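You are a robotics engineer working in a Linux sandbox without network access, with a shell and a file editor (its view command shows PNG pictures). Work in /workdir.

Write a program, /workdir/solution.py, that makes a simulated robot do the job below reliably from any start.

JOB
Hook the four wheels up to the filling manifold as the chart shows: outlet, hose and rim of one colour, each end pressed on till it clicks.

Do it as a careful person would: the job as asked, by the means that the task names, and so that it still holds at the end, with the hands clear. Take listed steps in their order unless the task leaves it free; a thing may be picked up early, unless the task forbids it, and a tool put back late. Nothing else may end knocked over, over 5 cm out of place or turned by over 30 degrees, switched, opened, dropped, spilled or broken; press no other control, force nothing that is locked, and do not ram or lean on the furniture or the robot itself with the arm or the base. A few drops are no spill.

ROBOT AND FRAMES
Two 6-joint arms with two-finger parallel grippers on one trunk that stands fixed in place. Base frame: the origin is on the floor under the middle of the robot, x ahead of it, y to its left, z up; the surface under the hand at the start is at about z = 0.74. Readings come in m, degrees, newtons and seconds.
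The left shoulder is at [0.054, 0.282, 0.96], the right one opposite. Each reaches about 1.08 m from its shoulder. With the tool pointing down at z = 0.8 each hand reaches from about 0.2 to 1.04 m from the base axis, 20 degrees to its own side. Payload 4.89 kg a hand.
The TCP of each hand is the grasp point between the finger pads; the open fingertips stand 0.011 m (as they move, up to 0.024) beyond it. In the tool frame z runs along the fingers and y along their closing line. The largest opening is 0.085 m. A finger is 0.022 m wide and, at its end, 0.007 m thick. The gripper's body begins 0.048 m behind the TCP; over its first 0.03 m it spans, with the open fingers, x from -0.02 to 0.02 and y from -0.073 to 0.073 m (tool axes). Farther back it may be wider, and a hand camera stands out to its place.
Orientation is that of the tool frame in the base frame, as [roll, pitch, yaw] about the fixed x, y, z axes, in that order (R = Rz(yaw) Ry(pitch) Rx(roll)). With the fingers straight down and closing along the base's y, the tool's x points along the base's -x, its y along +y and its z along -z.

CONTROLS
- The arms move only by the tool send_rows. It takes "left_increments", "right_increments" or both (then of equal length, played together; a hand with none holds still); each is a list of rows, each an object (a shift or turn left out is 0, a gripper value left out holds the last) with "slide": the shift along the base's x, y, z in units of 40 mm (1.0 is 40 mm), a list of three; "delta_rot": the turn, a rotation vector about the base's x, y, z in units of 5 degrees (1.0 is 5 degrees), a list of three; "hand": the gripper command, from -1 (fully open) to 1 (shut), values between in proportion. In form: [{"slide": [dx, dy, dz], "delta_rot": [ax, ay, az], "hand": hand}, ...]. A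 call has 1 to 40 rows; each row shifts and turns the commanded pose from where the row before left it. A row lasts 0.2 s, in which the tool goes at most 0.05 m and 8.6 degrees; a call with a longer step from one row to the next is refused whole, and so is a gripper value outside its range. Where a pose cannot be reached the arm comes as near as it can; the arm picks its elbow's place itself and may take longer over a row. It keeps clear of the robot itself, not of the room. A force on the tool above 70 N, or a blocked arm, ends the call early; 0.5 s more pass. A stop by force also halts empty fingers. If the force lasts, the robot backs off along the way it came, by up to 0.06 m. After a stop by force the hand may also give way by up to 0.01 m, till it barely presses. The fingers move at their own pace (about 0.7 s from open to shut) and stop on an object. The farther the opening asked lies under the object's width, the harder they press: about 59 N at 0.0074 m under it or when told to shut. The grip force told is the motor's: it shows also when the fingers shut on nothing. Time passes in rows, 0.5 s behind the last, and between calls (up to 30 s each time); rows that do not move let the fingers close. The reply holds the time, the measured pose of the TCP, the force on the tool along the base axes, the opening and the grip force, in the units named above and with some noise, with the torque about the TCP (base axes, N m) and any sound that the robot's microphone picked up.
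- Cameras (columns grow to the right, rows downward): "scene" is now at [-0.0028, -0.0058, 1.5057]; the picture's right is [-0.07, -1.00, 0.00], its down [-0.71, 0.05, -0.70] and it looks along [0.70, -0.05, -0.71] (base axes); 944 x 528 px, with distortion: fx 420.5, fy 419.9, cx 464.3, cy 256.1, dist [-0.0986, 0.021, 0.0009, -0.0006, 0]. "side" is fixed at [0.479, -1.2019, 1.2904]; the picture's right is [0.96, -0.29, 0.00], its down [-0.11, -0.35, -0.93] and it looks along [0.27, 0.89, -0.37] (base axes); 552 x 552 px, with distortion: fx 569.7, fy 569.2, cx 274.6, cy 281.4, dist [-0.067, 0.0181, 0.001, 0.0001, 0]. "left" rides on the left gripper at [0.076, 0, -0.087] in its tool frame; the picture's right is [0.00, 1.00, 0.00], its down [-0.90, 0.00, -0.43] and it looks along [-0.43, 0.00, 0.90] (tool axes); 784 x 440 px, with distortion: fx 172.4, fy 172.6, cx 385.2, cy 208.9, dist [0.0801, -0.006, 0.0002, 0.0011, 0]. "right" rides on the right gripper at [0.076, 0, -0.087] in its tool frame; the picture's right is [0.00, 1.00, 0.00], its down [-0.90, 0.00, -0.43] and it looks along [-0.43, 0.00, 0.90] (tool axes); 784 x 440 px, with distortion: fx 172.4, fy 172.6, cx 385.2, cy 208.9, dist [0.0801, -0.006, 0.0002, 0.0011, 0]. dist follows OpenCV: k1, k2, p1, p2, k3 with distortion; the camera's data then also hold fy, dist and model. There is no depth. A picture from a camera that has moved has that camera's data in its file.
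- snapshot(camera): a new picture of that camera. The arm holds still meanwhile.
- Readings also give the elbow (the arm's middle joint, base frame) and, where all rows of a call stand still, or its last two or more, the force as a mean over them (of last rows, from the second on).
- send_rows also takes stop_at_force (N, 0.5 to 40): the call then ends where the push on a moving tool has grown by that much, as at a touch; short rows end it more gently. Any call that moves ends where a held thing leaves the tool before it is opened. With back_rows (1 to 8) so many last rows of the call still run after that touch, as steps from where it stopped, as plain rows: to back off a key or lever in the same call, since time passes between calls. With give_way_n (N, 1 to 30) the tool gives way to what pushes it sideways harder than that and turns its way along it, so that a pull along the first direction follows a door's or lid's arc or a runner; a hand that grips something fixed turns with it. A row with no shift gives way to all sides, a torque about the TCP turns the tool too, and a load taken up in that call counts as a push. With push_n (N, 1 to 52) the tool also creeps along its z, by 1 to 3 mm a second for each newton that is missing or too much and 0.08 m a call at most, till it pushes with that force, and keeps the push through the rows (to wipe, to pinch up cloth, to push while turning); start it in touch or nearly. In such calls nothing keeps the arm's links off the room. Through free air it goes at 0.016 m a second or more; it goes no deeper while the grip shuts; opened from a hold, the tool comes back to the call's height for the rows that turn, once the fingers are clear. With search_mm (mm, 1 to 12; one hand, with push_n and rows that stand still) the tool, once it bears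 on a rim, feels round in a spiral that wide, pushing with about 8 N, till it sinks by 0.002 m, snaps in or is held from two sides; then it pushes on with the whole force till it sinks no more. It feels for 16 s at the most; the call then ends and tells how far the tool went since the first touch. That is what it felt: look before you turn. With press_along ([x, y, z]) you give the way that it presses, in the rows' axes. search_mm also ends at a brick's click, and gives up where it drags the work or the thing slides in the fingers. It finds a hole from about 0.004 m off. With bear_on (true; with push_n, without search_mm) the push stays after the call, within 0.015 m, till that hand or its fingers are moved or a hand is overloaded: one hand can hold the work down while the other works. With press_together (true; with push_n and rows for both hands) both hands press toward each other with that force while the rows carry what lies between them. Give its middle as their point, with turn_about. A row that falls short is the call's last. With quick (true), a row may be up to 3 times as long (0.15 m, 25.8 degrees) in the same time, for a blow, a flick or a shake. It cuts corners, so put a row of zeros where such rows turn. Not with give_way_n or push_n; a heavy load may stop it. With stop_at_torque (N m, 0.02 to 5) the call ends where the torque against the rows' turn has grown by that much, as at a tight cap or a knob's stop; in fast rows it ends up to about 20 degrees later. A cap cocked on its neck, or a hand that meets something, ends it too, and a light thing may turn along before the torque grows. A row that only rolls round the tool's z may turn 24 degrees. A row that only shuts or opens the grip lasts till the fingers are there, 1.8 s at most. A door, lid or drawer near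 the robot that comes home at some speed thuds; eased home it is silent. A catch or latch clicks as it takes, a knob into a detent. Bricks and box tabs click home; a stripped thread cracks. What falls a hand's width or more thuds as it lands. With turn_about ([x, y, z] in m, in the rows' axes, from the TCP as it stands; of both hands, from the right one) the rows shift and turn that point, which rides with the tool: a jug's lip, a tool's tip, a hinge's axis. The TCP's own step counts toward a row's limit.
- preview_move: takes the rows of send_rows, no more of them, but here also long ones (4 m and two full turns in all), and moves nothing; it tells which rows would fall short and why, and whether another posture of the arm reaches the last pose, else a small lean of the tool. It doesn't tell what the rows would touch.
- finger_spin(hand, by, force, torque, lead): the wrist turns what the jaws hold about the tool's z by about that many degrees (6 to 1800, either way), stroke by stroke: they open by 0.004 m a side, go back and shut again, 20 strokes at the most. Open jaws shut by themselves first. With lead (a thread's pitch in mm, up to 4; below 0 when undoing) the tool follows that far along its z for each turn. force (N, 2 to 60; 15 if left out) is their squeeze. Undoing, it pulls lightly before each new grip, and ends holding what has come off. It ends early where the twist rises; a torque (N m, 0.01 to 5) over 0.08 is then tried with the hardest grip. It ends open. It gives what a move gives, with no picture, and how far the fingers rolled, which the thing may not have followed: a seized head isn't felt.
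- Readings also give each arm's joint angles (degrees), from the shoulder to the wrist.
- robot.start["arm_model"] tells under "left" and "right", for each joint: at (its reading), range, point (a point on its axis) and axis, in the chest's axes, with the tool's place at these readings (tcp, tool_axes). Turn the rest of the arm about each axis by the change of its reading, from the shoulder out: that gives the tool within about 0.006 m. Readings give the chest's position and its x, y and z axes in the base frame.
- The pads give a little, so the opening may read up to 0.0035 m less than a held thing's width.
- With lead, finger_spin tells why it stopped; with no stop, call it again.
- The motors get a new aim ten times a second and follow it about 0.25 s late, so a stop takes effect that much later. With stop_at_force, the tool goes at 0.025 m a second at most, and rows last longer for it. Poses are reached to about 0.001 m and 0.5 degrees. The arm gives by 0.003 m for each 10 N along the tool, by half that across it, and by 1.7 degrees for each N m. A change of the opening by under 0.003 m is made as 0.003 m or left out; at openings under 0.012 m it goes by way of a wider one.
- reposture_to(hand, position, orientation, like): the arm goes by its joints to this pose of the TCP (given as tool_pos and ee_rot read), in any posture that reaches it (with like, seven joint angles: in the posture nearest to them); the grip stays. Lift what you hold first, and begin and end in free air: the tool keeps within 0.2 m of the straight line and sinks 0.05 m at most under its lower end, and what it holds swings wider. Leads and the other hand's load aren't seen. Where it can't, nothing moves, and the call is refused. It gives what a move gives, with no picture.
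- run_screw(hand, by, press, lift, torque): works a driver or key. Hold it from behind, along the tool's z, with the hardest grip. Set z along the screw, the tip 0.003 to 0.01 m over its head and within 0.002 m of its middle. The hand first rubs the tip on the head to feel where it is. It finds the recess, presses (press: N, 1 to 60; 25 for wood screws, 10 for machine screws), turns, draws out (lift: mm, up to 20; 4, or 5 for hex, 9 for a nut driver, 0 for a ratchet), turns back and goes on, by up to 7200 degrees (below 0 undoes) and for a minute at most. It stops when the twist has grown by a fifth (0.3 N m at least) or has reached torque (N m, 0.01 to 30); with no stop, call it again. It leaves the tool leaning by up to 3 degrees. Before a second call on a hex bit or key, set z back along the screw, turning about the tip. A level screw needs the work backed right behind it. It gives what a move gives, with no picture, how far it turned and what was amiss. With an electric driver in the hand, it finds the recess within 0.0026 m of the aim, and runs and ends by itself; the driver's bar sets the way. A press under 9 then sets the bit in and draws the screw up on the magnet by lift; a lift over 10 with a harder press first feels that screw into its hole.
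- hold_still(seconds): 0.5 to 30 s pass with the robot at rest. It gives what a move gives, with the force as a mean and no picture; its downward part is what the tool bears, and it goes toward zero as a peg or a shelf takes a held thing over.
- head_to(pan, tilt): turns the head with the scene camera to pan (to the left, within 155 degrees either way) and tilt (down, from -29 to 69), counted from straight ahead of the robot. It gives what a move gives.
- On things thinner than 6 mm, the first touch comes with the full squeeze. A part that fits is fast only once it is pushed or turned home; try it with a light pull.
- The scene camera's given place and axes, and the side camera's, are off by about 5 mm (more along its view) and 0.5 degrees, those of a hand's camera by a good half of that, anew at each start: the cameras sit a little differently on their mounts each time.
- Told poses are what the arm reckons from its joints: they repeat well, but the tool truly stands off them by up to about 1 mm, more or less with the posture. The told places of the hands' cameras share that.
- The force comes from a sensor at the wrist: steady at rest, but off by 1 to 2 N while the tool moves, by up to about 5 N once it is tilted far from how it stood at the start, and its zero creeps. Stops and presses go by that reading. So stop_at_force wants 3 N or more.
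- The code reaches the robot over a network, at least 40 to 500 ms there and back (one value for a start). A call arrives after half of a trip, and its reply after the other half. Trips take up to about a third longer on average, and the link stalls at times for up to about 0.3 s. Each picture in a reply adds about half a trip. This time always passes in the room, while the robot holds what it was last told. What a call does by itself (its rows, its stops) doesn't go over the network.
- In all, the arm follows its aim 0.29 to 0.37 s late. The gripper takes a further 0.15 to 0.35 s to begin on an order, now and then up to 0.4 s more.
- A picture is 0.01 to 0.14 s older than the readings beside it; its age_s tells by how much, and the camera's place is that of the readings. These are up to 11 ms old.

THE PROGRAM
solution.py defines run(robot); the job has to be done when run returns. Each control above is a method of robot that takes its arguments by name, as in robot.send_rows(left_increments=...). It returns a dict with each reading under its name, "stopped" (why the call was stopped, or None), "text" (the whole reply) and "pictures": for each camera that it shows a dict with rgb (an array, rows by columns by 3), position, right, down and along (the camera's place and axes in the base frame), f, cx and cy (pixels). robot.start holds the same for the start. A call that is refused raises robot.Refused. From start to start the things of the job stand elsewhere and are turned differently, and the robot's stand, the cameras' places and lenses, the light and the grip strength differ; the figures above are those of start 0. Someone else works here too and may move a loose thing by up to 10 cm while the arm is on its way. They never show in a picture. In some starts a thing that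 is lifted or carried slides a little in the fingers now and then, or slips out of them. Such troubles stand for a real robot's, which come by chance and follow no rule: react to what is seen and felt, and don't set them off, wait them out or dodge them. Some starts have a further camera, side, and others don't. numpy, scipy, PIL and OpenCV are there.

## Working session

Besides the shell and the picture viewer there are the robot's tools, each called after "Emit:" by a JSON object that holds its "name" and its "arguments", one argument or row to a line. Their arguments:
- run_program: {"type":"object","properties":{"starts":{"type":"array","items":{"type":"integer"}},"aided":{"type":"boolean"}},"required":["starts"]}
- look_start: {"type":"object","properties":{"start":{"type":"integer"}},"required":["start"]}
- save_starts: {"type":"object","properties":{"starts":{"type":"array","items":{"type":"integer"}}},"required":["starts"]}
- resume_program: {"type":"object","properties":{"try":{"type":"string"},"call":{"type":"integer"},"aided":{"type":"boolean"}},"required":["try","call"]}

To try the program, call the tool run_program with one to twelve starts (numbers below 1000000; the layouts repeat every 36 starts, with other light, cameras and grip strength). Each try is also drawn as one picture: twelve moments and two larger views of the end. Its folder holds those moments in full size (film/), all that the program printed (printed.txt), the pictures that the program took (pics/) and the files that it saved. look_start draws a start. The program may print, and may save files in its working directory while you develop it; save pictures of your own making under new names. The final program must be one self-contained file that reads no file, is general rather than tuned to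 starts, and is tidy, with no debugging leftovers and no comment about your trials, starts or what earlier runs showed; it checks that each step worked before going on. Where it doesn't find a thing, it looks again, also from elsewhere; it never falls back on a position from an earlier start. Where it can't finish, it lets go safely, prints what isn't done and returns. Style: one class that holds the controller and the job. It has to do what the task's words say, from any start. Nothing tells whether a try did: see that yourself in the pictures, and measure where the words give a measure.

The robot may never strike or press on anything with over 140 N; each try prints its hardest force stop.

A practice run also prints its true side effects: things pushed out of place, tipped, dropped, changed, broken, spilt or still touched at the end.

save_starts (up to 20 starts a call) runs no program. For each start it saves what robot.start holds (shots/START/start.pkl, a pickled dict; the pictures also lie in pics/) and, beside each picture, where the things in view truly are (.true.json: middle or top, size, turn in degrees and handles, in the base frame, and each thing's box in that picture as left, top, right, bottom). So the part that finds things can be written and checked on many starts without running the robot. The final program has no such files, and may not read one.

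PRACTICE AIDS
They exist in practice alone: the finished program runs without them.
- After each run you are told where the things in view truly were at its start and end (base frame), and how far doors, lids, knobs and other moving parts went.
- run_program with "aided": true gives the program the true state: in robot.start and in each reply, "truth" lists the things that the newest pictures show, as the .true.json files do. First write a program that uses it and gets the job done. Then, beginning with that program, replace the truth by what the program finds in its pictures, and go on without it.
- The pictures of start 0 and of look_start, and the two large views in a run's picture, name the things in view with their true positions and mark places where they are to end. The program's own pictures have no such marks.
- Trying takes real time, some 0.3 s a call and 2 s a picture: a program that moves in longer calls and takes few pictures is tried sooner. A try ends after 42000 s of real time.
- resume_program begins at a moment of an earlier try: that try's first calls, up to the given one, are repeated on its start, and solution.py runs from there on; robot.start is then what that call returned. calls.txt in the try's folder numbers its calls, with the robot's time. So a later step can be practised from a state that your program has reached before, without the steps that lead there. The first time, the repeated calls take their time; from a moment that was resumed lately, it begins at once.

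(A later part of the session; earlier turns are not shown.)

```bash
cd /workdir && sed -n 1480,1805p solution.py
```

```text
            all_sockets = self.find_sockets(views)
            if self.scene.manifold and self.find_hoses(views) and all_sockets:
                break
        self.go_both(*self.PARKING)
        return self.scene.manifold is not None

    def find_sockets(self, views):
        """Notes the wheels, valves and outlets, and tells whether they all show. A hidden valve goes with its wheel."""
        scene, count = self.scene, 0
        for colour in PAINT:
            wheel = find_wheel(views, colour)
            valve = None if wheel is None else find_valve(views, colour, wheel)
            count += valve is not None
            if valve is None and wheel is not None and colour in scene.wheels:
                valve = scene.sockets[colour, "chuck"] + wheel - scene.wheels[colour]
            if valve is not None:
                scene.wheels[colour], scene.sockets[colour, "chuck"] = wheel, valve
        if len(scene.wheels) == len(PAINT) and not scene.manifold:
            scene.manifold = find_manifold(views, scene.wheels)
        if scene.manifold:
            scene.sockets.update({(colour, "plug"): top for colour, top in scene.manifold.outlets.items()})
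        return count == len(PAINT)

    def find_hoses(self, views):
        """Traces the hoses and tells whether every end shows: on where it was pressed on, and loose otherwise."""
        scene = self.scene
        scene.on, scene.ends = {end for end in self.pressed if not is_bare(views, scene, *end)}, {}
        for colour in sorted(PAINT, key=lambda colour: colour == "yellow"):
            points, thickness = trace_hose(views, scene, colour)
            scene.hoses[colour] = thinned(points)
            for fit in find_fittings(views, scene, colour, points, thickness):
                scene.ends[colour, fit.kind] = fit
        for end, fit in scene.ends.items():
            if np.linalg.norm(fit.middle - seated_middle(scene, *end)) > 0.02:
                self.pressed.pop(end, None)
        return scene.on == set(self.pressed) and len(scene.on) + len(scene.ends) == len(ENDS)

    # ---- handling a hose

    def take(self, plan):
        """Grips a hose end or a piece of hose and gives its pose in the tool, or None with the hand open again."""
        hand, fit, grasp = plan.hand, plan.fit, plan.grasp
        before = moved(grasp.pose, -APPROACH * grasp.inward)
        self.go(hand, self.aloft(hand, self.pose(hand)), self.aloft(hand, before), opening=grasp.opening)
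        if not self.go(hand, before, stop_at_force=6):
            return None
        if self.go(hand, moved(grasp.pose, -0.022 * grasp.inward), stop_at_force=6):
            near = fit if fit.kind == "hose" else refit(self.look(hand), self.scene, fit)
            if near and np.linalg.norm(near.middle - fit.middle) < 0.009:
                offset = near.middle - fit.middle
                aim = moved(grasp.pose, (offset - grasp.inward * (offset @ grasp.inward)) * (1, 1, 0))
                self.go(hand, moved(aim, -0.02 * grasp.inward), aim, step=0.004, stop_at_force=7)
                if np.linalg.norm(self.pose(hand)[0] - aim[0]) < 0.003:
                    self.grip(hand, 0.002 * (fit.kind == "hose"))
                    if self.holds(plan):
                        held = in_tool(self.pose(hand), near)
                        held.middle[1], held.axis = 0, unit(held.axis * (1, 0, 1))
                        return held
                    self.grip(hand, grasp.opening)
        self.go(hand, before, step=0.015)
        return None

    def lead(self, plan, poses, step):
        """Takes what is held through some poses and tells whether it got there.

        The force sensor drifts as the wrist turns, so a stop counts as a snag only if it comes again after a step back.
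        """
        path, stop = path_through(plan.hand, [self.pose(plan.hand), *poses], step), -np.inf
        start = 0
        while not self.go(plan.hand, *path[start + 1:], step=step, stop_at_force=5) and self.holds(plan):
            last_stop, stop = stop, start + nearest(path[start:], self.pose(plan.hand))
            if stop <= last_stop + 1:
                return False
            start = max(stop - 2, 0)
            self.go(plan.hand, path[start], step=step)
        return self.holds(plan)

    def carry(self, plan, *way_out):
        """Lifts what is held and brings it near its place."""
        return self.lead(plan, [*way_out, *plan.lift], ROW_SHIFT) and self.lead(plan, plan.carry, 0.018)

    def set_down(self, hand, pose):
        """Lowers what is held to a pose, or until it touches, and lets go of it; widely if it clings to a finger."""
        self.go(hand, pose, stop_at_force=4)
        self.grip(hand, LET_GO)
        low, high = (moved(self.pose(hand), rise * UP) for rise in (0.04, 0.15))
        self.go(hand, high, stop_at_force=5)
        for _ in range(3):
            if not clings(self.look(hand), self.width(hand)):
                break
            self.go(hand, low, stop_at_force=4)
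            self.grip(hand, OPEN if room_of(self.scene, [low], OPEN) > 0 else 0.05)
            self.go(hand, high, stop_at_force=5)

    def retrace(self, plan):
        """Takes what is held back along the way it came, as far as the first place where it can be laid down."""
        hand, grasp = plan.hand, plan.grasp
        way = path_through(hand, [lifted_off(grasp)] + plan.lift + plan.carry, 0.03)
        back = way[:max(nearest(way, self.pose(hand)), 1)][::-1]
        rests = [rest_below(self.scene, plan, pose) for pose in back[:-1]] + [moved(grasp.pose, 0.003 * UP)]
        first = [rest is None for rest in rests].index(False)
        self.go(hand, *back[:first + 1], stop_at_force=9)
        self.set_down(hand, rests[first])

    def give_back(self, plan, held):
        """Lays a hose whose end did not go on out on the table again, or only opens the hand if the end is lost."""
        hand, scene, pose = plan.hand, self.scene, self.pose(plan.hand)
        if not self.holds(plan):
            self.grip(hand, LET_GO)
            return
        piece = Record(colour=plan.fit.colour, kind=plan.fit.kind, middle=placed(pose, held.middle), beyond=0.012)
        grasp = Record(pose=pose, held=held, slant=plan.grasp.slant, cost=0)
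        back = cheapest(scene, laying_plans(scene, hand, piece, grasp, layings_of(scene, piece, plan.landing)))
        if back and self.carry(back):
            self.set_down(hand, back.goal)
        else:
            self.retrace(plan)

    def line_up(self, plan, held):
        """Looks at the held end and its socket from just over it. Gives the end's pose in the tool, or None."""
        hand, scene, colour, kind = plan.hand, self.scene, plan.fit.colour, plan.fit.kind
        azimuth, views = plan.seating.azimuth, []
        for aside in ((0.025, -0.025) if kind == "chuck" else (0,)):
            place = at_height(scene.sockets[colour, kind] + aside * level(azimuth + 90), CARRY - 0.01)
            self.go(hand, holding(held, place, azimuth), step=0.012, stop_at_force=7)
            if not self.holds(plan):
                return None
            views.append(self.look(hand))
        if kind == "chuck" and not self.sight_valve(views, colour, level(azimuth)):
            return None
        return held_pose(views[-1], plan.fit, held)

    def sight_valve(self, views, colour, ahead):
        """Corrects a valve's place by close views, which tell little of its distance. False if its wheel has moved."""
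        scene, wheel = self.scene, find_wheel(views, colour)
        valve = None if wheel is None else find_valve(views, colour, wheel)
        if valve is None:
            return wheel is not None and np.linalg.norm(wheel - scene.wheels[colour]) < 0.015
        offset = valve - scene.sockets[colour, "chuck"]
        scene.sockets[colour, "chuck"] = valve - ahead * np.clip(offset @ ahead, -0.005, 0.005)
        if np.linalg.norm(offset) > 0.015:
            scene.wheels[colour] = wheel
            return False
        return True

    def press_on(self, plan, held, search):
        """Sets the held end into its socket and presses. Tells whether it went in; if not, it is lifted off again."""
        hand, end, entry = plan.hand, (plan.fit.colour, plan.fit.kind), ENTRY[plan.fit.kind]
        position, rotation = holding(held, seated_middle(self.scene, *end), plan.seating.azimuth)
        tip = held.middle + FITTING[plan.fit.kind].tip * held.axis
        mouth = (self.scene.sockets[end] - rotation @ tip)[2]
        if not (self.go(hand, (at_height(position, mouth + 0.03), rotation), step=0.012)
                and self.go(hand, (at_height(position, mouth + 0.004), rotation), stop_at_force=5)):
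            return False
        press = Record(hand=hand, free=self.force_at_rest(hand), snaps=self.snaps, seat=position[2])
        self.go(hand, (position + 0.002 * UP, rotation), step=0.002, stop_at_force=8)
        if mouth - self.height(hand) < entry.touch:
            self.send({hand: [{}] * 5}, push_n=10, search_mm=search, press_along=DOWN.tolist())
            upright = placed(self.pose(hand), tip) - rotation @ tip, rotation
            self.send({hand: self.rows_to(hand, [upright]) + [{}] * 2})
        inside = self.enters(press, mouth, entry) or self.snaps > press.snaps
        if inside:
            self.press_down(press, 48)
            self.pressed[end] = Record(azimuth=plan.seating.azimuth, snapped=self.snaps > press.snaps)
        self.ease_off(press)
        if not inside:
            self.go(hand, (at_height(self.pose(hand)[0], mouth + 0.03), rotation), step=0.003, stop_at_force=5)
        return inside

    def enters(self, press, mouth, entry):
        """Pushes lightly, then firmly, and tells whether the end is in its socket, not on its mouth or beside it."""
        hand, start = press.hand, self.pose(press.hand)[0]
        self.press_down(press, 8)
        depth, drift = mouth - self.height(hand), np.linalg.norm((self.pose(hand)[0] - start)[:2])
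        return (entry.light[0] < depth < entry.light[1] - drift / 2
                and self.press_down(press, 18) > 18 and mouth - self.height(hand) > entry.firm)

    def press_down(self, press, limit):
        """Presses ever harder, with no force sideways, until firmly past a snap, to a limit, or past the seat.

        The press holds the force on the free tool and the snaps heard before it. Gives the last push.
        """
        for _ in range(25):
            load = self.force(press.hand) - press.free
            enough = min(limit, 24) if self.snaps > press.snaps else limit
            if load[2] > enough or self.height(press.hand) < press.seat - 0.003:
                break
            self.shift(press.hand, 0.003 * DOWN + 0.0002 * load * (1, 1, 0))
        return load[2]

    def ease_off(self, press):
        for _ in range(6):
            load = self.force(press.hand) - press.free
            if np.linalg.norm(load) < 3:
                break
            self.shift(press.hand, load * (0.0002, 0.0002, 0.0005))

    def leave(self, plan):
        """Lets go of a seated end and backs out from under its hose."""
        hand, back = plan.hand, -level(plan.seating.azimuth)
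        self.grip(hand, LET_GO)
        pose = self.pose(hand)
        self.go(hand, moved(pose, 0.04 * back + 0.015 * UP), moved(pose, 0.07 * back + 0.08 * UP), stop_at_force=8)

    # ---- the job

    def luck(self, task):
        """A source of random extra costs, so that a task that went amiss is tried in another way."""
        return lambda: self.random.uniform(0, min(self.setbacks[task], 3))

    def next_plan(self):
        """What to do next: reseat an end that is stuck, or else the task with the best rank and the cheapest plan."""
        scene = self.scene
        for end in self.missing():
            plan = (end in scene.on and self.setbacks[end] < 6
                    and reseat_plan(scene, *end, self.pressed[end].azimuth, self.luck(end)))
            if plan:
                return plan
        best = Record(rank=np.inf, plan=None)
        for rank, task in sorted((rank + self.setbacks[task] * (2 + self.setbacks[task]), task)
                                 for task, rank in ranked_tasks(scene).items()):
            if rank < best.rank:
                plan = (press_plan(scene, scene.ends[task], self.luck(task)) if task in scene.ends
                        else shift_plan(scene, task[0], self.luck(task)))
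                if plan and rank + plan.cost < best.rank:
                    best = Record(rank=rank + plan.cost, plan=plan)
        return best.plan

    def lay_anew(self, plan):
        """Takes a hose by a piece and lays it out straight. As no end is put on by that, it tells False."""
        if self.take(plan):
            if self.carry(plan, lifted_off(plan.grasp)):
                self.set_down(plan.hand, plan.goal)
            elif self.holds(plan):
                self.retrace(plan)
        return False

    def put_on(self, plan):
        """Takes a hose end and presses it on. Tells whether it went into its socket.

        The camera cannot see how an end is tipped between the pads, so the tries after a miss allow for that.
        """
        held = self.take(plan)
        if not held:
            return False
        if not self.carry(plan, lifted_off(plan.grasp)):
            if self.holds(plan):
                self.retrace(plan)
            return False
        for pivot, search in self.TRIES[plan.fit.kind]:
            seen = self.line_up(plan, held)
            if not seen:
                break
            held = seen
            if self.press_on(plan, pivoted(held, pivot), search):
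                self.leave(plan)
                return True
        self.give_back(plan, held)
        return False

    def take_ferrule(self, plan):
        """Closes the pads on a standing end's ferrule, going higher or lower if they meet its grip or its hose."""
        for _ in range(3):
            self.grip(plan.hand, 0.002)
            too_wide = self.width(plan.hand) - FERRULE_WIDTH
            if abs(too_wide) < 0.0025:
                return True
            self.grip(plan.hand, LET_GO)
            self.shift(plan.hand, 0.003 * np.sign(too_wide) * UP)
        return False

    def reseat(self, plan):
        """Grips an end that is stuck short of its snap by its ferrule and presses harder. Tells whether it snapped."""
        hand, end, seated = plan.hand, (plan.fit.colour, plan.fit.kind), plan.seating.way[0]
        pose, state = moved(seated, 0.005 * UP), self.pressed[end]
        before = moved(pose, 0.01 * UP - APPROACH * level(plan.seating.azimuth))
        state.azimuth = plan.seating.azimuth
        self.go(hand, self.aloft(hand, before), opening=plan.opening)
        if self.go(hand, before, pose, stop_at_force=6):
            press = Record(hand=hand, free=self.force_at_rest(hand), snaps=self.snaps, seat=seated[0][2])
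            if self.take_ferrule(plan):
                self.press_down(press, 58)
                self.ease_off(press)
                state.snapped = self.snaps > press.snaps
            elif self.setbacks[end]:
                del self.pressed[end]
                self.scene.on.remove(end)
            self.leave(plan)
        return state.snapped

    def step(self, plan):
        """Carries a plan out and takes the hand away empty."""
        hand, task = plan.hand, (plan.fit.colour, plan.fit.kind)
        action = self.reseat if task in self.scene.on else self.put_on if task in ENDS else self.lay_anew
        try:
            self.setbacks[task] += not action(plan)
        except self.robot.Refused as refusal:
            print("A move was refused:", refusal)
            self.setbacks[task] += 1
            if 0.004 < self.width(hand) < LET_GO - 0.01:
                self.set_down(hand, (at_height(self.pose(hand)[0], TABLE + 0.04), self.pose(hand)[1]))
        if self.width(hand) < LET_GO - 0.01:
            self.grip(hand, LET_GO)
        self.withdraw(hand)

    def missing(self):
        return [end for end in ENDS if end not in self.scene.on or not self.pressed[end].snapped]

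    def work(self):
        """Looks and acts by turns until every end is on, or until nothing more can be found to do."""
        for steps_left in range(self.MOST_STEPS, -1, -1):
            found = self.survey()
            if not self.missing():
                return
            plan = found and steps_left and self.next_plan()
            self.setbacks["survey"] = 0 if plan else self.setbacks["survey"] + 1
            if plan:
                self.step(plan)
            elif self.setbacks["survey"] > 5:
                break
        print("Not done: these hose ends are not clicked on: " + ", ".join(" ".join(end) for end in self.missing()))


def run(robot):
    WheelHookUp(robot).work()
```

Emit:
{"name": "run_program", "arguments": {
  "starts": [401,402,403,404,405,406,407,408,409,410,411,412]
}}

```text
start 401: the program ran to its end; ended at 1331 s after 412 calls; force stops 0; side effects: none; picture: runs/049_start401/film.png
truly, at the start (base frame, m): red filling hose middle [0.697, 0.218, 0.744]; red hose plug middle [0.717, 0.466, 0.749], turned -178.0 degrees; red valve chuck middle [0.68, -0.023, 0.749], turned 179.0 degrees; green filling hose middle [0.724, -0.002, 0.744]; green hose plug middle [0.729, 0.247, 0.749], turned -174.0 degrees; green valve chuck middle [0.72, -0.244, 0.749], turned -177.0 degrees; yellow filling hose middle [0.775, 0.324, 0.745]; yellow hose plug middle [0.761, 0.502, 0.749], turned -168.0 degrees; yellow valve chuck middle [0.785, 0.152, 0.749], turned -172.0 degrees; blue filling hose middle [0.821, -0.159, 0.745]; blue hose plug middle [0.766, 0.011, 0.749], turned -154.0 degrees; blue valve chuck middle [0.876, -0.322, 0.749], turned -153.0 degrees; green-rimmed wheel middle [0.906, -0.164, 0.779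], turned -91.0 degrees; red-rimmed wheel middle [0.903, 0.371, 0.779], turned -93.0 degrees
truly, at the end (base frame, m): red filling hose middle [0.882, 0.249, 0.942]; red hose plug middle [0.85, 0.175, 0.822], turned -30.0 degrees; red valve chuck middle [0.868, 0.373, 0.83], turned 90.0 degrees; green filling hose middle [0.863, -0.063, 0.95]; green hose plug middle [0.85, 0.025, 0.822], turned 0.0 degrees; green valve chuck middle [0.87, -0.164, 0.83], turned -80.0 degrees; yellow filling hose middle [0.907, 0.181, 0.915]; yellow hose plug middle [0.85, 0.125, 0.822], turned 69.0 degrees; yellow valve chuck middle [0.966, 0.199, 0.83], turned 55.0 degrees; blue filling hose middle [0.904, 0.043, 0.917]; blue hose plug middle [0.85, 0.075, 0.822], turned -11.0 degrees; blue valve chuck middle [0.975, 0.01, 0.83], turned 19.0 degrees

start 402: the program ran to its end; ended at 1552 s after 444 calls; force stops 0; side effects: none; picture: runs/049_start402/film.png
truly, at the start (base frame, m): red filling hose middle [0.84, 0.032, 0.789]; red hose plug middle [0.688, 0.171, 0.749], turned -160.0 degrees; green filling hose middle [0.658, -0.173, 0.744]; green hose plug middle [0.688, 0.074, 0.749], turned -175.0 degrees; green valve chuck middle [0.632, -0.412, 0.749], turned -178.0 degrees; yellow filling hose middle [0.731, 0.162, 0.745]; yellow hose plug middle [0.738, 0.341, 0.749], turned -178.0 degrees; yellow valve chuck middle [0.719, -0.009, 0.749], turned 176.0 degrees; blue filling hose middle [0.736, -0.284, 0.745]; blue hose plug middle [0.719, -0.106, 0.749], turned -166.0 degrees; blue valve chuck middle [0.75, -0.455, 0.749], turned -169.0 degrees; red-rimmed wheel middle [0.846, 0.227, 0.779], turned -90.0 degrees; green-rimmed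 wheel middle [0.835, -0.325, 0.779], turned -89.0 degrees
truly, at the end (base frame, m): red filling hose middle [0.859, 0.111, 0.924]; red hose plug middle [0.8, 0.025, 0.822], turned -125.0 degrees; red valve chuck middle [0.811, 0.227, 0.83], turned -34.0 degrees; green filling hose middle [0.829, -0.207, 0.943]; green hose plug middle [0.801, -0.125, 0.822], turned -50.0 degrees; green valve chuck middle [0.799, -0.327, 0.83], turned -55.0 degrees; yellow filling hose middle [0.844, -0.008, 0.916]; yellow hose plug middle [0.8, -0.025, 0.822], turned -111.0 degrees; yellow valve chuck middle [0.9, 0.044, 0.831], turned 179.0 degrees; blue filling hose middle [0.856, -0.117, 0.919]; blue hose plug middle [0.8, -0.075, 0.822], turned -80.0 degrees; blue valve chuck middle [0.915, -0.148, 0.83], turned 25.0 degrees
truly, parts that move: flat parts box lid flap turns from 90 (shut) to 0 (open) degrees: 0 at the start, 0 to 0 on the way, 0 at the end

start 403: the program ran to its end; ended at 2066 s after 589 calls; force stops 0; side effects: none; picture: runs/049_start403/film.png
truly, at the start (base frame, m): red filling hose middle [0.643, 0.025, 0.744]; red hose plug middle [0.641, 0.274, 0.749], turned -172.0 degrees; red valve chuck middle [0.648, -0.217, 0.749], turned -176.0 degrees; green filling hose middle [0.693, -0.144, 0.744]; green hose plug middle [0.69, 0.105, 0.749], turned -172.0 degrees; green valve chuck middle [0.697, -0.386, 0.749], turned -175.0 degrees; yellow filling hose middle [0.719, 0.199, 0.745]; yellow hose plug middle [0.716, 0.378, 0.749], turned -172.0 degrees; yellow valve chuck middle [0.719, 0.027, 0.749], turned -176.0 degrees; blue filling hose middle [0.77, -0.235, 0.745]; blue hose plug middle [0.739, -0.059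, 0.749], turned -160.0 degrees; blue valve chuck middle [0.808, -0.402, 0.749], turned -165.0 degrees; green-rimmed wheel middle [0.85, -0.27, 0.781], turned -87.0 degrees
truly, at the end (base frame, m): red filling hose middle [0.754, 0.175, 0.918]; red hose plug middle [0.8, 0.075, 0.822], turned -72.0 degrees; red valve chuck middle [0.826, 0.266, 0.83], turned -55.0 degrees; green filling hose middle [0.807, -0.17, 0.951]; green hose plug middle [0.8, -0.075, 0.822], turned -46.0 degrees; green valve chuck middle [0.812, -0.273, 0.83], turned -70.0 degrees; yellow filling hose middle [0.847, 0.039, 0.917]; yellow hose plug middle [0.8, 0.025, 0.822], turned 136.0 degrees; yellow valve chuck middle [0.904, 0.092, 0.831], turned 80.0 degrees; blue filling hose middle [0.842, -0.06, 0.914]; blue hose plug middle [0.8, -0.025, 0.822], turned 67.0 degrees; blue valve chuck middle [0.916, -0.098, 0.83], turned -144.0 degrees

start 404: the program ran to its end; ended at 1098 s after 359 calls; force stops 0; side effects: none; picture: runs/049_start404/film.png
truly, at the start (base frame, m): red filling hose middle [0.654, 0.052, 0.744]; red hose plug middle [0.66, 0.301, 0.749], turned -175.0 degrees; red valve chuck middle [0.65, -0.19, 0.749], turned -178.0 degrees; green filling hose middle [0.675, -0.136, 0.744]; green hose plug middle [0.7, 0.112, 0.749], turned -179.0 degrees; green valve chuck middle [0.652, -0.376, 0.749], turned 178.0 degrees; yellow filling hose middle [0.781, 0.274, 0.745]; yellow hose plug middle [0.812, 0.45, 0.749], turned 179.0 degrees; yellow valve chuck middle [0.746, 0.106, 0.749], turned 176.0 degrees; blue filling hose middle [0.722, -0.243, 0.745]; blue hose plug middle [0.732, -0.065, 0.749], turned -175.0 degrees; blue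 valve chuck middle [0.709, -0.415, 0.749], turned -178.0 degrees; green-rimmed wheel middle [0.849, -0.271, 0.779], turned -94.0 degrees; red-rimmed wheel middle [0.856, 0.265, 0.781], turned -90.0 degrees; blue-rimmed wheel middle [0.95, -0.098, 0.779], turned -90.0 degrees; yellow-rimmed wheel middle [0.963, 0.085, 0.779], turned -93.0 degrees
truly, at the end (base frame, m): red filling hose middle [0.839, 0.151, 0.943]; red hose plug middle [0.801, 0.075, 0.822], turned 55.0 degrees; red valve chuck middle [0.818, 0.27, 0.83], turned 91.0 degrees; green filling hose middle [0.804, -0.169, 0.95]; green hose plug middle [0.8, -0.075, 0.822], turned -11.0 degrees; green valve chuck middle [0.805, -0.271, 0.83], turned -80.0 degrees; yellow filling hose middle [0.858, 0.043, 0.914]; yellow hose plug middle [0.8, 0.025, 0.822], turned -111.0 degrees; yellow valve chuck middle [0.927, 0.088, 0.831], turned -122.0 degrees; blue filling hose middle [0.857, -0.066, 0.919]; blue hose plug middle [0.8, -0.025, 0.822], turned -109.0 degrees; blue valve chuck middle [0.914, -0.1, 0.83], turned -69.0 degrees

start 405: the program ran to its end; ended at 1108 s after 353 calls; force stops 0; side effects: none; picture: runs/049_start405/film.png
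truly, at the start (base frame, m): red filling hose middle [0.659, 0.222, 0.744]; red hose plug middle [0.687, 0.469, 0.749], turned -180.0 degrees; red valve chuck middle [0.633, -0.019, 0.749], turned 177.0 degrees; green filling hose middle [0.676, -0.097, 0.744]; green hose plug middle [0.682, 0.152, 0.749], turned -174.0 degrees; green valve chuck middle [0.671, -0.338, 0.749], turned -177.0 degrees; yellow filling hose middle [0.736, 0.255, 0.745]; yellow hose plug middle [0.737, 0.433, 0.749], turned -174.0 degrees; yellow valve chuck middle [0.731, 0.083, 0.749], turned -177.0 degrees; blue filling hose middle [0.72, -0.175, 0.745]; blue hose plug middle [0.723, 0.004, 0.749], turned -172.0 degrees; blue valve chuck middle [0.713, -0.346, 0.749], turned -176.0 degrees; red-rimmed wheel middle [0.875, 0.319, 0.779], turned -89.0 degrees; yellow-rimmed wheel middle [0.95, 0.141, 0.779], turned -95.0 degrees
truly, at the end (base frame, m): red filling hose middle [0.84, 0.196, 0.943]; red hose plug middle [0.8, 0.125, 0.822], turned 0.0 degrees; red valve chuck middle [0.841, 0.318, 0.83], turned 71.0 degrees; green filling hose middle [0.814, -0.115, 0.95]; green hose plug middle [0.8, -0.025, 0.822], turned -1.0 degrees; green valve chuck middle [0.82, -0.215, 0.83], turned -90.0 degrees; yellow filling hose middle [0.854, 0.086, 0.912]; yellow hose plug middle [0.8, 0.075, 0.822], turned -101.0 degrees; yellow valve chuck middle [0.913, 0.143, 0.83], turned 87.0 degrees; blue filling hose middle [0.856, -0.016, 0.919]; blue hose plug middle [0.8, 0.025, 0.822], turned -120.0 degrees; blue valve chuck middle [0.916, -0.048, 0.83], turned -67.0 degrees

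start 406: the program ran to its end; ended at 1095 s after 356 calls; force stops 0; side effects: none; picture: runs/049_start406/film.png
truly, at the start (base frame, m): red filling hose middle [0.655, 0.123, 0.744]; red hose plug middle [0.649, 0.372, 0.749], turned -172.0 degrees; red valve chuck middle [0.663, -0.118, 0.749], turned -175.0 degrees; green filling hose middle [0.682, -0.12, 0.744]; green hose plug middle [0.697, 0.129, 0.749], turned -176.0 degrees; green valve chuck middle [0.668, -0.361, 0.749], turned -180.0 degrees; yellow filling hose middle [0.764, 0.277, 0.745]; yellow hose plug middle [0.78, 0.456, 0.749], turned -178.0 degrees; yellow valve chuck middle [0.746, 0.107, 0.749], turned 178.0 degrees; blue filling hose middle [0.72, -0.26, 0.745]; blue hose plug middle [0.716, -0.081, 0.749], turned -170.0 degrees; blue valve chuck middle [0.72, -0.431, 0.749], turned -174.0 degrees; red-rimmed wheel middle [0.855, 0.265, 0.779], turned -90.0 degrees; green-rimmed wheel middle [0.848, -0.276, 0.779], turned -93.0 degrees; yellow-rimmed wheel middle [0.951, 0.086, 0.779], turned -91.0 degrees
truly, at the end (base frame, m): red filling hose middle [0.835, 0.147, 0.943]; red hose plug middle [0.8, 0.075, 0.822], turned 55.0 degrees; red valve chuck middle [0.819, 0.264, 0.83], turned 91.0 degrees; green filling hose middle [0.808, -0.169, 0.95]; green hose plug middle [0.8, -0.075, 0.822], turned -10.0 degrees; green valve chuck middle [0.813, -0.273, 0.83], turned -80.0 degrees; yellow filling hose middle [0.855, 0.033, 0.913]; yellow hose plug middle [0.8, 0.025, 0.822], turned -100.0 degrees; yellow valve chuck middle [0.917, 0.086, 0.83], turned 176.0 degrees; blue filling hose middle [0.856, -0.067, 0.919]; blue hose plug middle [0.8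, -0.025, 0.822], turned -100.0 degrees; blue valve chuck middle [0.913, -0.099, 0.83], turned -69.0 degrees

start 407: the program ran to its end; ended at 1157 s after 357 calls; force stops 0; side effects: none; picture: runs/049_start407/film.png
truly, at the start (base frame, m): red filling hose middle [0.658, 0.177, 0.744]; red hose plug middle [0.664, 0.426, 0.749], turned -175.0 degrees; red valve chuck middle [0.654, -0.065, 0.749], turned -178.0 degrees; green filling hose middle [0.678, -0.021, 0.744]; green hose plug middle [0.687, 0.228, 0.749], turned -175.0 degrees; green valve chuck middle [0.669, -0.262, 0.749], turned -178.0 degrees; yellow filling hose middle [0.722, 0.261, 0.745]; yellow hose plug middle [0.725, 0.44, 0.749], turned -174.0 degrees; yellow valve chuck middle [0.715, 0.09, 0.749], turned -178.0 degrees; blue filling hose middle [0.714, -0.232, 0.745]; blue hose plug middle [0.721, -0.053, 0.749], turned -174.0 degrees; blue valve chuck middle [0.703, -0.403, 0.749], turned -177.0 degrees; green-rimmed wheel middle [0.855, -0.265, 0.779], turned -90.0 degrees; red-rimmed wheel middle [0.855, 0.265, 0.779], turned -90.0 degrees
truly, at the end (base frame, m): red filling hose middle [0.835, 0.147, 0.943]; red hose plug middle [0.8, 0.075, 0.822], turned 54.0 degrees; red valve chuck middle [0.816, 0.264, 0.83], turned 91.0 degrees; green filling hose middle [0.807, -0.162, 0.95]; green hose plug middle [0.8, -0.075, 0.822], turned -1.0 degrees; green valve chuck middle [0.808, -0.265, 0.83], turned -79.0 degrees; yellow filling hose middle [0.846, 0.038, 0.914]; yellow hose plug middle [0.8, 0.025, 0.822], turned -100.0 degrees; yellow valve chuck middle [0.905, 0.087, 0.83], turned -152.0 degrees; blue filling hose middle [0.857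, -0.066, 0.919]; blue hose plug middle [0.8, -0.025, 0.822], turned -110.0 degrees; blue valve chuck middle [0.916, -0.098, 0.83], turned -67.0 degrees

start 408: the program ran to its end; ended at 1446 s after 474 calls; force stops 0; side effects: none; picture: runs/049_start408/film.png
truly, at the start (base frame, m): red filling hose middle [0.806, -0.327, 0.764]; red hose plug middle [0.656, -0.202, 0.755], turned 24.0 degrees; red valve chuck middle [0.877, -0.226, 0.798], turned -153.0 degrees; green filling hose middle [0.676, -0.044, 0.744]; green hose plug middle [0.692, 0.205, 0.749], turned 173.0 degrees; green valve chuck middle [0.648, -0.284, 0.749], turned 138.0 degrees; yellow filling hose middle [0.723, 0.272, 0.745]; yellow hose plug middle [0.707, 0.45, 0.749], turned -168.0 degrees; yellow valve chuck middle [0.734, 0.101, 0.749], turned -172.0 degrees; blue filling hose middle [0.724, -0.157, 0.745]; blue hose plug middle [0.728, 0.022, 0.749], turned -173.0 degrees; blue valve chuck middle [0.717, -0.329, 0.749], turned -179.0 degrees; red-rimmed wheel middle [0.845, 0.272, 0.779], turned -90.0 degrees; green-rimmed wheel middle [0.837, -0.268, 0.779], turned -90.0 degrees; yellow-rimmed wheel middle [0.965, 0.09, 0.779], turned -94.0 degrees
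truly, at the end (base frame, m): red filling hose middle [0.808, 0.171, 0.949]; red hose plug middle [0.799, 0.075, 0.822], turned 138.0 degrees; red valve chuck middle [0.809, 0.271, 0.83], turned -65.0 degrees; green filling hose middle [0.803, -0.164, 0.95]; green hose plug middle [0.8, -0.075, 0.822], turned 0.0 degrees; green valve chuck middle [0.8, -0.268, 0.83], turned -80.0 degrees; yellow filling hose middle [0.864, 0.074, 0.915]; yellow hose plug middle [0.8, 0.025, 0.822], turned 70.0 degrees; yellow valve chuck middle [0.93, 0.091, 0.83], turned 180.0 degrees; blue filling hose middle [0.845, -0.052, 0.914]; blue hose plug middle [0.8, -0.025, 0.822], turned 120.0 degrees; blue valve chuck middle [0.916, -0.097, 0.83], turned -135.0 degrees

start 409: the program ran to its end; ended at 1301 s after 386 calls; force stops 0; side effects: none; picture: runs/049_start409/film.png
truly, at the start (base frame, m): red filling hose middle [0.678, 0.12, 0.744]; red hose plug middle [0.692, 0.369, 0.749], turned -176.0 degrees; red valve chuck middle [0.668, -0.121, 0.749], turned -179.0 degrees; green filling hose middle [0.693, -0.153, 0.744]; green hose plug middle [0.693, 0.096, 0.749], turned -173.0 degrees; green valve chuck middle [0.694, -0.394, 0.749], turned -176.0 degrees; yellow filling hose middle [0.76, 0.266, 0.745]; yellow hose plug middle [0.784, 0.443, 0.749], turned 179.0 degrees; yellow valve chuck middle [0.735, 0.097, 0.749], turned -179.0 degrees; blue filling hose middle [0.734, -0.18, 0.745]; blue hose plug middle [0.726, -0.002, 0.749], turned -169.0 degrees; blue valve chuck middle [0.737, -0.352, 0.749], turned -173.0 degrees; green-rimmed wheel middle [0.855, -0.265, 0.779], turned -90.0 degrees
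truly, at the end (base frame, m): red filling hose middle [0.82, 0.176, 0.943]; red hose plug middle [0.8, 0.075, 0.822], turned 9.0 degrees; red valve chuck middle [0.819, 0.311, 0.83], turned 71.0 degrees; green filling hose middle [0.82, -0.151, 0.948]; green hose plug middle [0.8, -0.075, 0.822], turned -55.0 degrees; green valve chuck middle [0.812, -0.266, 0.83], turned -89.0 degrees; yellow filling hose middle [0.852, 0.04, 0.914]; yellow hose plug middle [0.8, 0.025, 0.822], turned -91.0 degrees; yellow valve chuck middle [0.902, 0.097, 0.83], turned 156.0 degrees; blue filling hose middle [0.854, -0.064, 0.919]; blue hose plug middle [0.8, -0.025, 0.822], turned -111.0 degrees; blue valve chuck middle [0.91, -0.096, 0.83], turned -43.0 degrees

start 410: the program ran to its end; ended at 1546 s after 428 calls; force stops 0; side effects: none; picture: runs/049_start410/film.png
truly, at the start (base frame, m): red filling hose middle [0.682, 0.204, 0.744]; red hose plug middle [0.688, 0.453, 0.749], turned -174.0 degrees; red valve chuck middle [0.679, -0.037, 0.749], turned -178.0 degrees; green filling hose middle [0.732, -0.034, 0.744]; green hose plug middle [0.73, 0.215, 0.749], turned -172.0 degrees; green valve chuck middle [0.736, -0.276, 0.749], turned -175.0 degrees; yellow filling hose middle [0.757, 0.33, 0.745]; yellow hose plug middle [0.743, 0.508, 0.749], turned -169.0 degrees; yellow valve chuck middle [0.766, 0.159, 0.749], turned -172.0 degrees; blue filling hose middle [0.785, -0.133, 0.745]; blue hose plug middle [0.786, 0.046, 0.749], turned -172.0 degrees; blue valve chuck middle [0.781, -0.304, 0.749], turned -175.0 degrees; red-rimmed wheel middle [0.905, 0.365, 0.779], turned -90.0 degrees; green-rimmed wheel middle [0.9, -0.172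, 0.779], turned -87.0 degrees
truly, at the end (base frame, m): red filling hose middle [0.907, 0.229, 0.912]; red hose plug middle [0.85, 0.175, 0.822], turned 35.0 degrees; red valve chuck middle [0.868, 0.363, 0.831], turned 91.0 degrees; green filling hose middle [0.858, -0.072, 0.949]; green hose plug middle [0.851, 0.025, 0.822], turned 45.0 degrees; green valve chuck middle [0.856, -0.177, 0.831], turned -90.0 degrees; yellow filling hose middle [0.917, 0.165, 0.916]; yellow hose plug middle [0.85, 0.125, 0.822], turned 70.0 degrees; yellow valve chuck middle [0.965, 0.195, 0.83], turned 56.0 degrees; blue filling hose middle [0.923, 0.066, 0.909]; blue hose plug middle [0.85, 0.075, 0.822], turned 26.0 degrees; blue valve chuck middle [0.968, 0.004, 0.83], turned -154.0 degrees

start 411: the program ran to its end; ended at 1243 s after 359 calls; force stops 0; side effects: none; picture: runs/049_start411/film.png
truly, at the start (base frame, m): red filling hose middle [0.664, 0.137, 0.744]; red hose plug middle [0.664, 0.386, 0.749], turned -173.0 degrees; red valve chuck middle [0.666, -0.104, 0.749], turned -176.0 degrees; green filling hose middle [0.761, -0.196, 0.744]; green hose plug middle [0.692, 0.042, 0.749], turned -152.0 degrees; green valve chuck middle [0.808, -0.433, 0.749], turned 160.0 degrees; yellow filling hose middle [0.722, 0.221, 0.745]; yellow hose plug middle [0.705, 0.399, 0.749], turned -168.0 degrees; yellow valve chuck middle [0.734, 0.05, 0.749], turned -171.0 degrees; blue filling hose middle [0.912, -0.428, 0.75]; blue hose plug middle [1.074, -0.5, 0.749], turned 59.0 degrees; blue valve chuck middle [0.745, -0.406, 0.751], turned -92.0 degrees; green-rimmed wheel middle [0.855, -0.265, 0.779], turned -90.0 degrees; red-rimmed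 wheel middle [0.856, 0.273, 0.779], turned -94.0 degrees; blue-rimmed wheel middle [0.95, -0.098, 0.779], turned -90.0 degrees
truly, at the end (base frame, m): red filling hose middle [0.83, 0.154, 0.944]; red hose plug middle [0.8, 0.075, 0.822], turned 25.0 degrees; red valve chuck middle [0.817, 0.276, 0.83], turned 91.0 degrees; green filling hose middle [0.812, -0.163, 0.95]; green hose plug middle [0.8, -0.075, 0.822], turned 45.0 degrees; green valve chuck middle [0.818, -0.264, 0.83], turned -90.0 degrees; yellow filling hose middle [0.86, 0.077, 0.914]; yellow hose plug middle [0.8, 0.025, 0.822], turned 69.0 degrees; yellow valve chuck middle [0.926, 0.092, 0.83], turned 45.0 degrees; blue filling hose middle [0.849, -0.047, 0.913]; blue hose plug middle [0.8, -0.025, 0.822], turned 65.0 degrees; blue valve chuck middle [0.916, -0.098, 0.83], turned -37.0 degrees

start 412: the program ran to its end; ended at 1565 s after 486 calls; force stops 0; side effects: none; picture: runs/049_start412/film.png
truly, at the start (base frame, m): red filling hose middle [0.672, 0.143, 0.744]; red hose plug middle [0.694, 0.391, 0.749], turned -178.0 degrees; red valve chuck middle [0.653, -0.098, 0.749], turned 179.0 degrees; green filling hose middle [0.672, -0.134, 0.744]; green hose plug middle [0.69, 0.114, 0.749], turned -177.0 degrees; green valve chuck middle [0.655, -0.375, 0.749], turned 180.0 degrees; yellow filling hose middle [0.774, 0.278, 0.745]; yellow hose plug middle [0.801, 0.455, 0.749], turned 178.0 degrees; yellow valve chuck middle [0.744, 0.11, 0.749], turned 174.0 degrees; blue filling hose middle [0.74, -0.25, 0.745]; blue hose plug middle [0.739, -0.071, 0.749], turned -171.0 degrees; blue valve chuck middle [0.736, -0.421, 0.749], turned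 -175.0 degrees; green-rimmed wheel middle [0.855, -0.265, 0.779], turned -90.0 degrees; red-rimmed wheel middle [0.855, 0.265, 0.779], turned -90.0 degrees; blue-rimmed wheel middle [0.95, -0.098, 0.779], turned -90.0 degrees
truly, at the end (base frame, m): red filling hose middle [0.788, 0.147, 0.941]; red hose plug middle [0.8, 0.075, 0.822], turned 120.0 degrees; red valve chuck middle [0.817, 0.264, 0.83], turned -44.0 degrees; green filling hose middle [0.828, -0.15, 0.947]; green hose plug middle [0.8, -0.075, 0.822], turned -55.0 degrees; green valve chuck middle [0.819, -0.265, 0.83], turned -89.0 degrees; yellow filling hose middle [0.858, 0.074, 0.917]; yellow hose plug middle [0.8, 0.025, 0.822], turned 69.0 degrees; yellow valve chuck middle [0.905, 0.09, 0.83], turned 105.0 degrees; blue filling hose middle [0.872, -0.035, 0.91]; blue hose plug middle [0.8, -0.025, 0.822], turned -70.0 degrees; blue valve chuck middle [0.916, -0.098, 0.83], turned -80.0 degrees
```

```bash
cd /workdir; for d in runs/049_*; do echo "$d: $(wc -c < $d/printed.txt) $(head -c 300 $d/printed.txt)"; done; cat tmp/ends.py; python3 tmp/ends.py runs/049_*; ls runs/049_start409 runs/049_start409/film; ls runs/049_start409/pics | wc -l; ls shots | head -80
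```

```text
runs/049_start401: 0 
runs/049_start402: 0 
runs/049_start403: 0 
runs/049_start404: 0 
runs/049_start405: 0 
runs/049_start406: 0 
runs/049_start407: 0 
runs/049_start408: 0 
runs/049_start409: 0 
runs/049_start410: 0 
runs/049_start411: 0 
runs/049_start412: 0 
import cv2,glob,numpy as np,sys
ims=[]
for r in sys.argv[1:]:
    im=cv2.imread(sorted(glob.glob(r+'/film/*.png'))[-1]); h,w=im.shape[:2]
    im=cv2.resize(im[int(.25*h):int(.7*h),int(.2*w):int(.9*w)],(850,306)); cv2.putText(im,r[5:],(5,25),0,0.8,(0,0,0),2); ims.append(im)
if len(ims)%2: ims.append(0*im)
cv2.imwrite('tmp/o.png',np.vstack([np.hstack(ims[i:i+2]) for i in range(0,len(ims),2)]))
runs/049_start409:
calls.txt
film
film.png
pics
printed.txt
solution.py

runs/049_start409/film:
00_0s.png
01_60s.png
02_86s.png
03_131s.png
04_195s.png
05_250s.png
06_353s.png
07_456s.png
08_573s.png
09_870s.png
10_1093s.png
11_1301s.png
210
0
1
10
11
12
13
14
15
16
17
18
19
2
20
200
201
202
203
204
205
206
207
208
209
21
210
211
212
213
214
215
216
217
218
219
22
23
24
25
26
27
28
29
3
30
31
32
33
34
35
4
48
5
6
7
8
9
```

View /workdir/runs/049_start409/film.png

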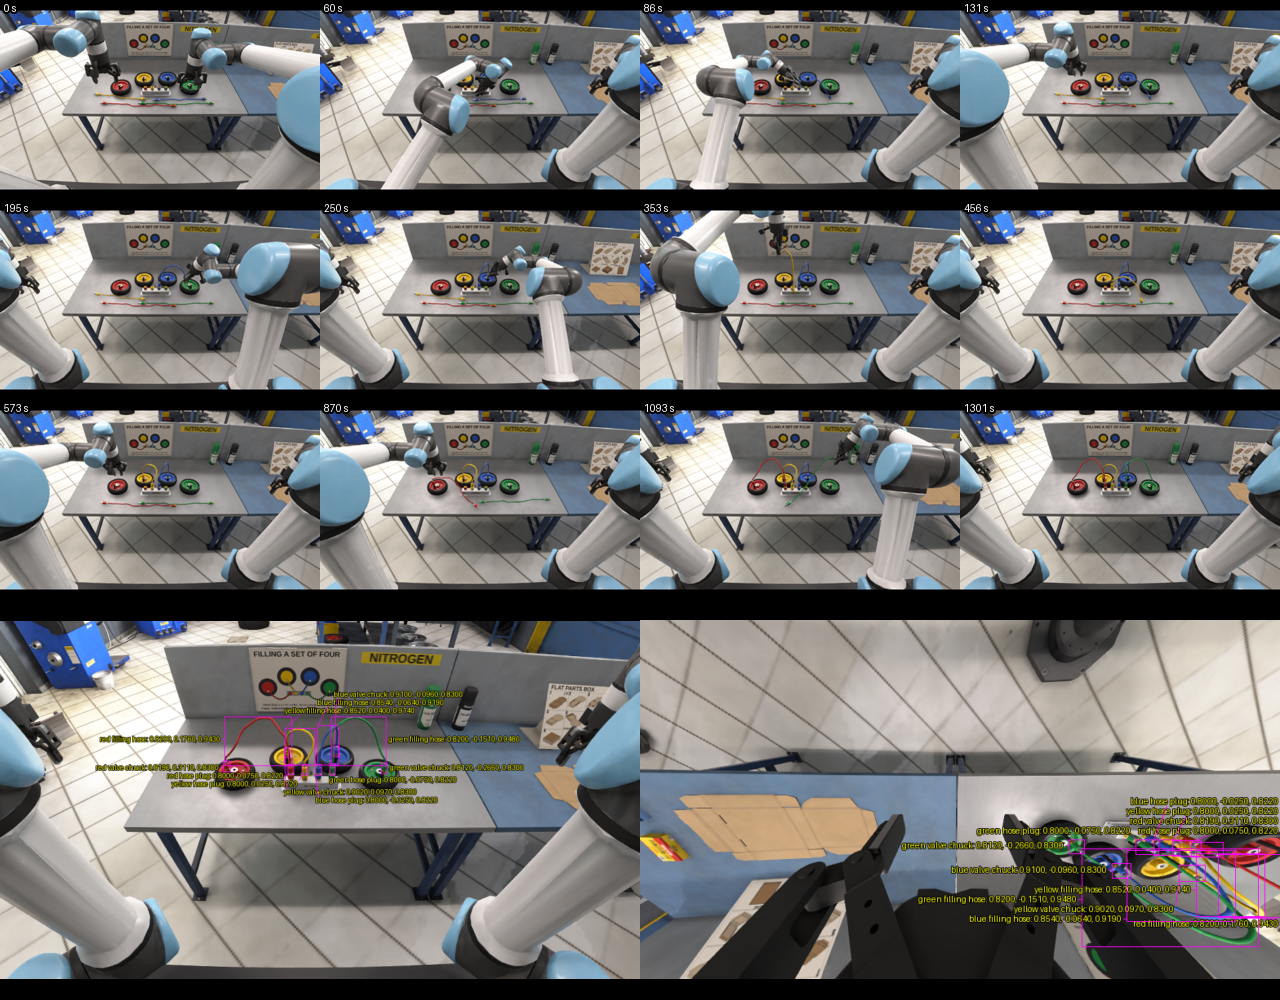

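```bash
cd /workdir && cmp solution.py runs/049_start409/solution.py && echo same; ls runs/049_start409/pics | head -20; cat runs/049_start409/pics/$(ls runs/049_start409/pics | grep json | sed -n 5p); head -20 runs/049_start409/calls.txt | cut -c1-250; for d in runs/049_*; do echo $d $(grep -ci snap\\b $d/calls.txt) $(grep -ci 'thud' $d/calls.txt) $(grep -ci 'left the\|slip' $d/calls.txt); done
```

```text
same
000_left.json
000_left.png
000_right.json
000_right.png
000_scene.json
000_scene.png
000_side.json
000_side.png
002_left.json
002_left.png
003_right.json
003_right.png
005_left.json
005_left.png
006_right.json
006_right.png
009_left.json
009_left.png
010_right.json
010_right.png
{"position": [0.4445, 0.2188, 1.0656], "right": [0.0013, 1.0, 0.0029], "down": [0.6342, -0.003, 0.7732], "along": [0.7732, 0.0008, -0.6342], "f": 172.4, "cx": 385.2, "cy": 208.9, "fy": 172.6, "dist": [0.0801, -0.006, 0.0002, 0.0011, 0], "model": "radial", "age_s": 0.026}1 2.0 s send_rows
2 2.2 s snapshot
3 2.4 s snapshot
4 4.5 s send_rows
5 4.7 s snapshot
6 4.9 s snapshot
7 7.3 s send_rows
8 7.4 s snapshot
9 7.7 s snapshot
10 10.2 s send_rows
11 10.3 s snapshot
12 10.6 s snapshot
13 39.9 s send_rows
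14 51.3 s send_rows
15 60.5 s send_rows
16 62.8 s send_rows
17 63.0 s snapshot
18 65.7 s send_rows
19 67.3 s send_rows
20 73.0 s send_rows
runs/049_start401 0 0 0
runs/049_start402 0 0 0
runs/049_start403 0 0 0
runs/049_start404 0 0 0
runs/049_start405 0 0 0
runs/049_start406 0 0 0
runs/049_start407 0 0 0
runs/049_start408 0 0 0
runs/049_start409 0 0 0
runs/049_start410 0 0 0
runs/049_start411 0 0 0
runs/049_start412 0 0 0
```

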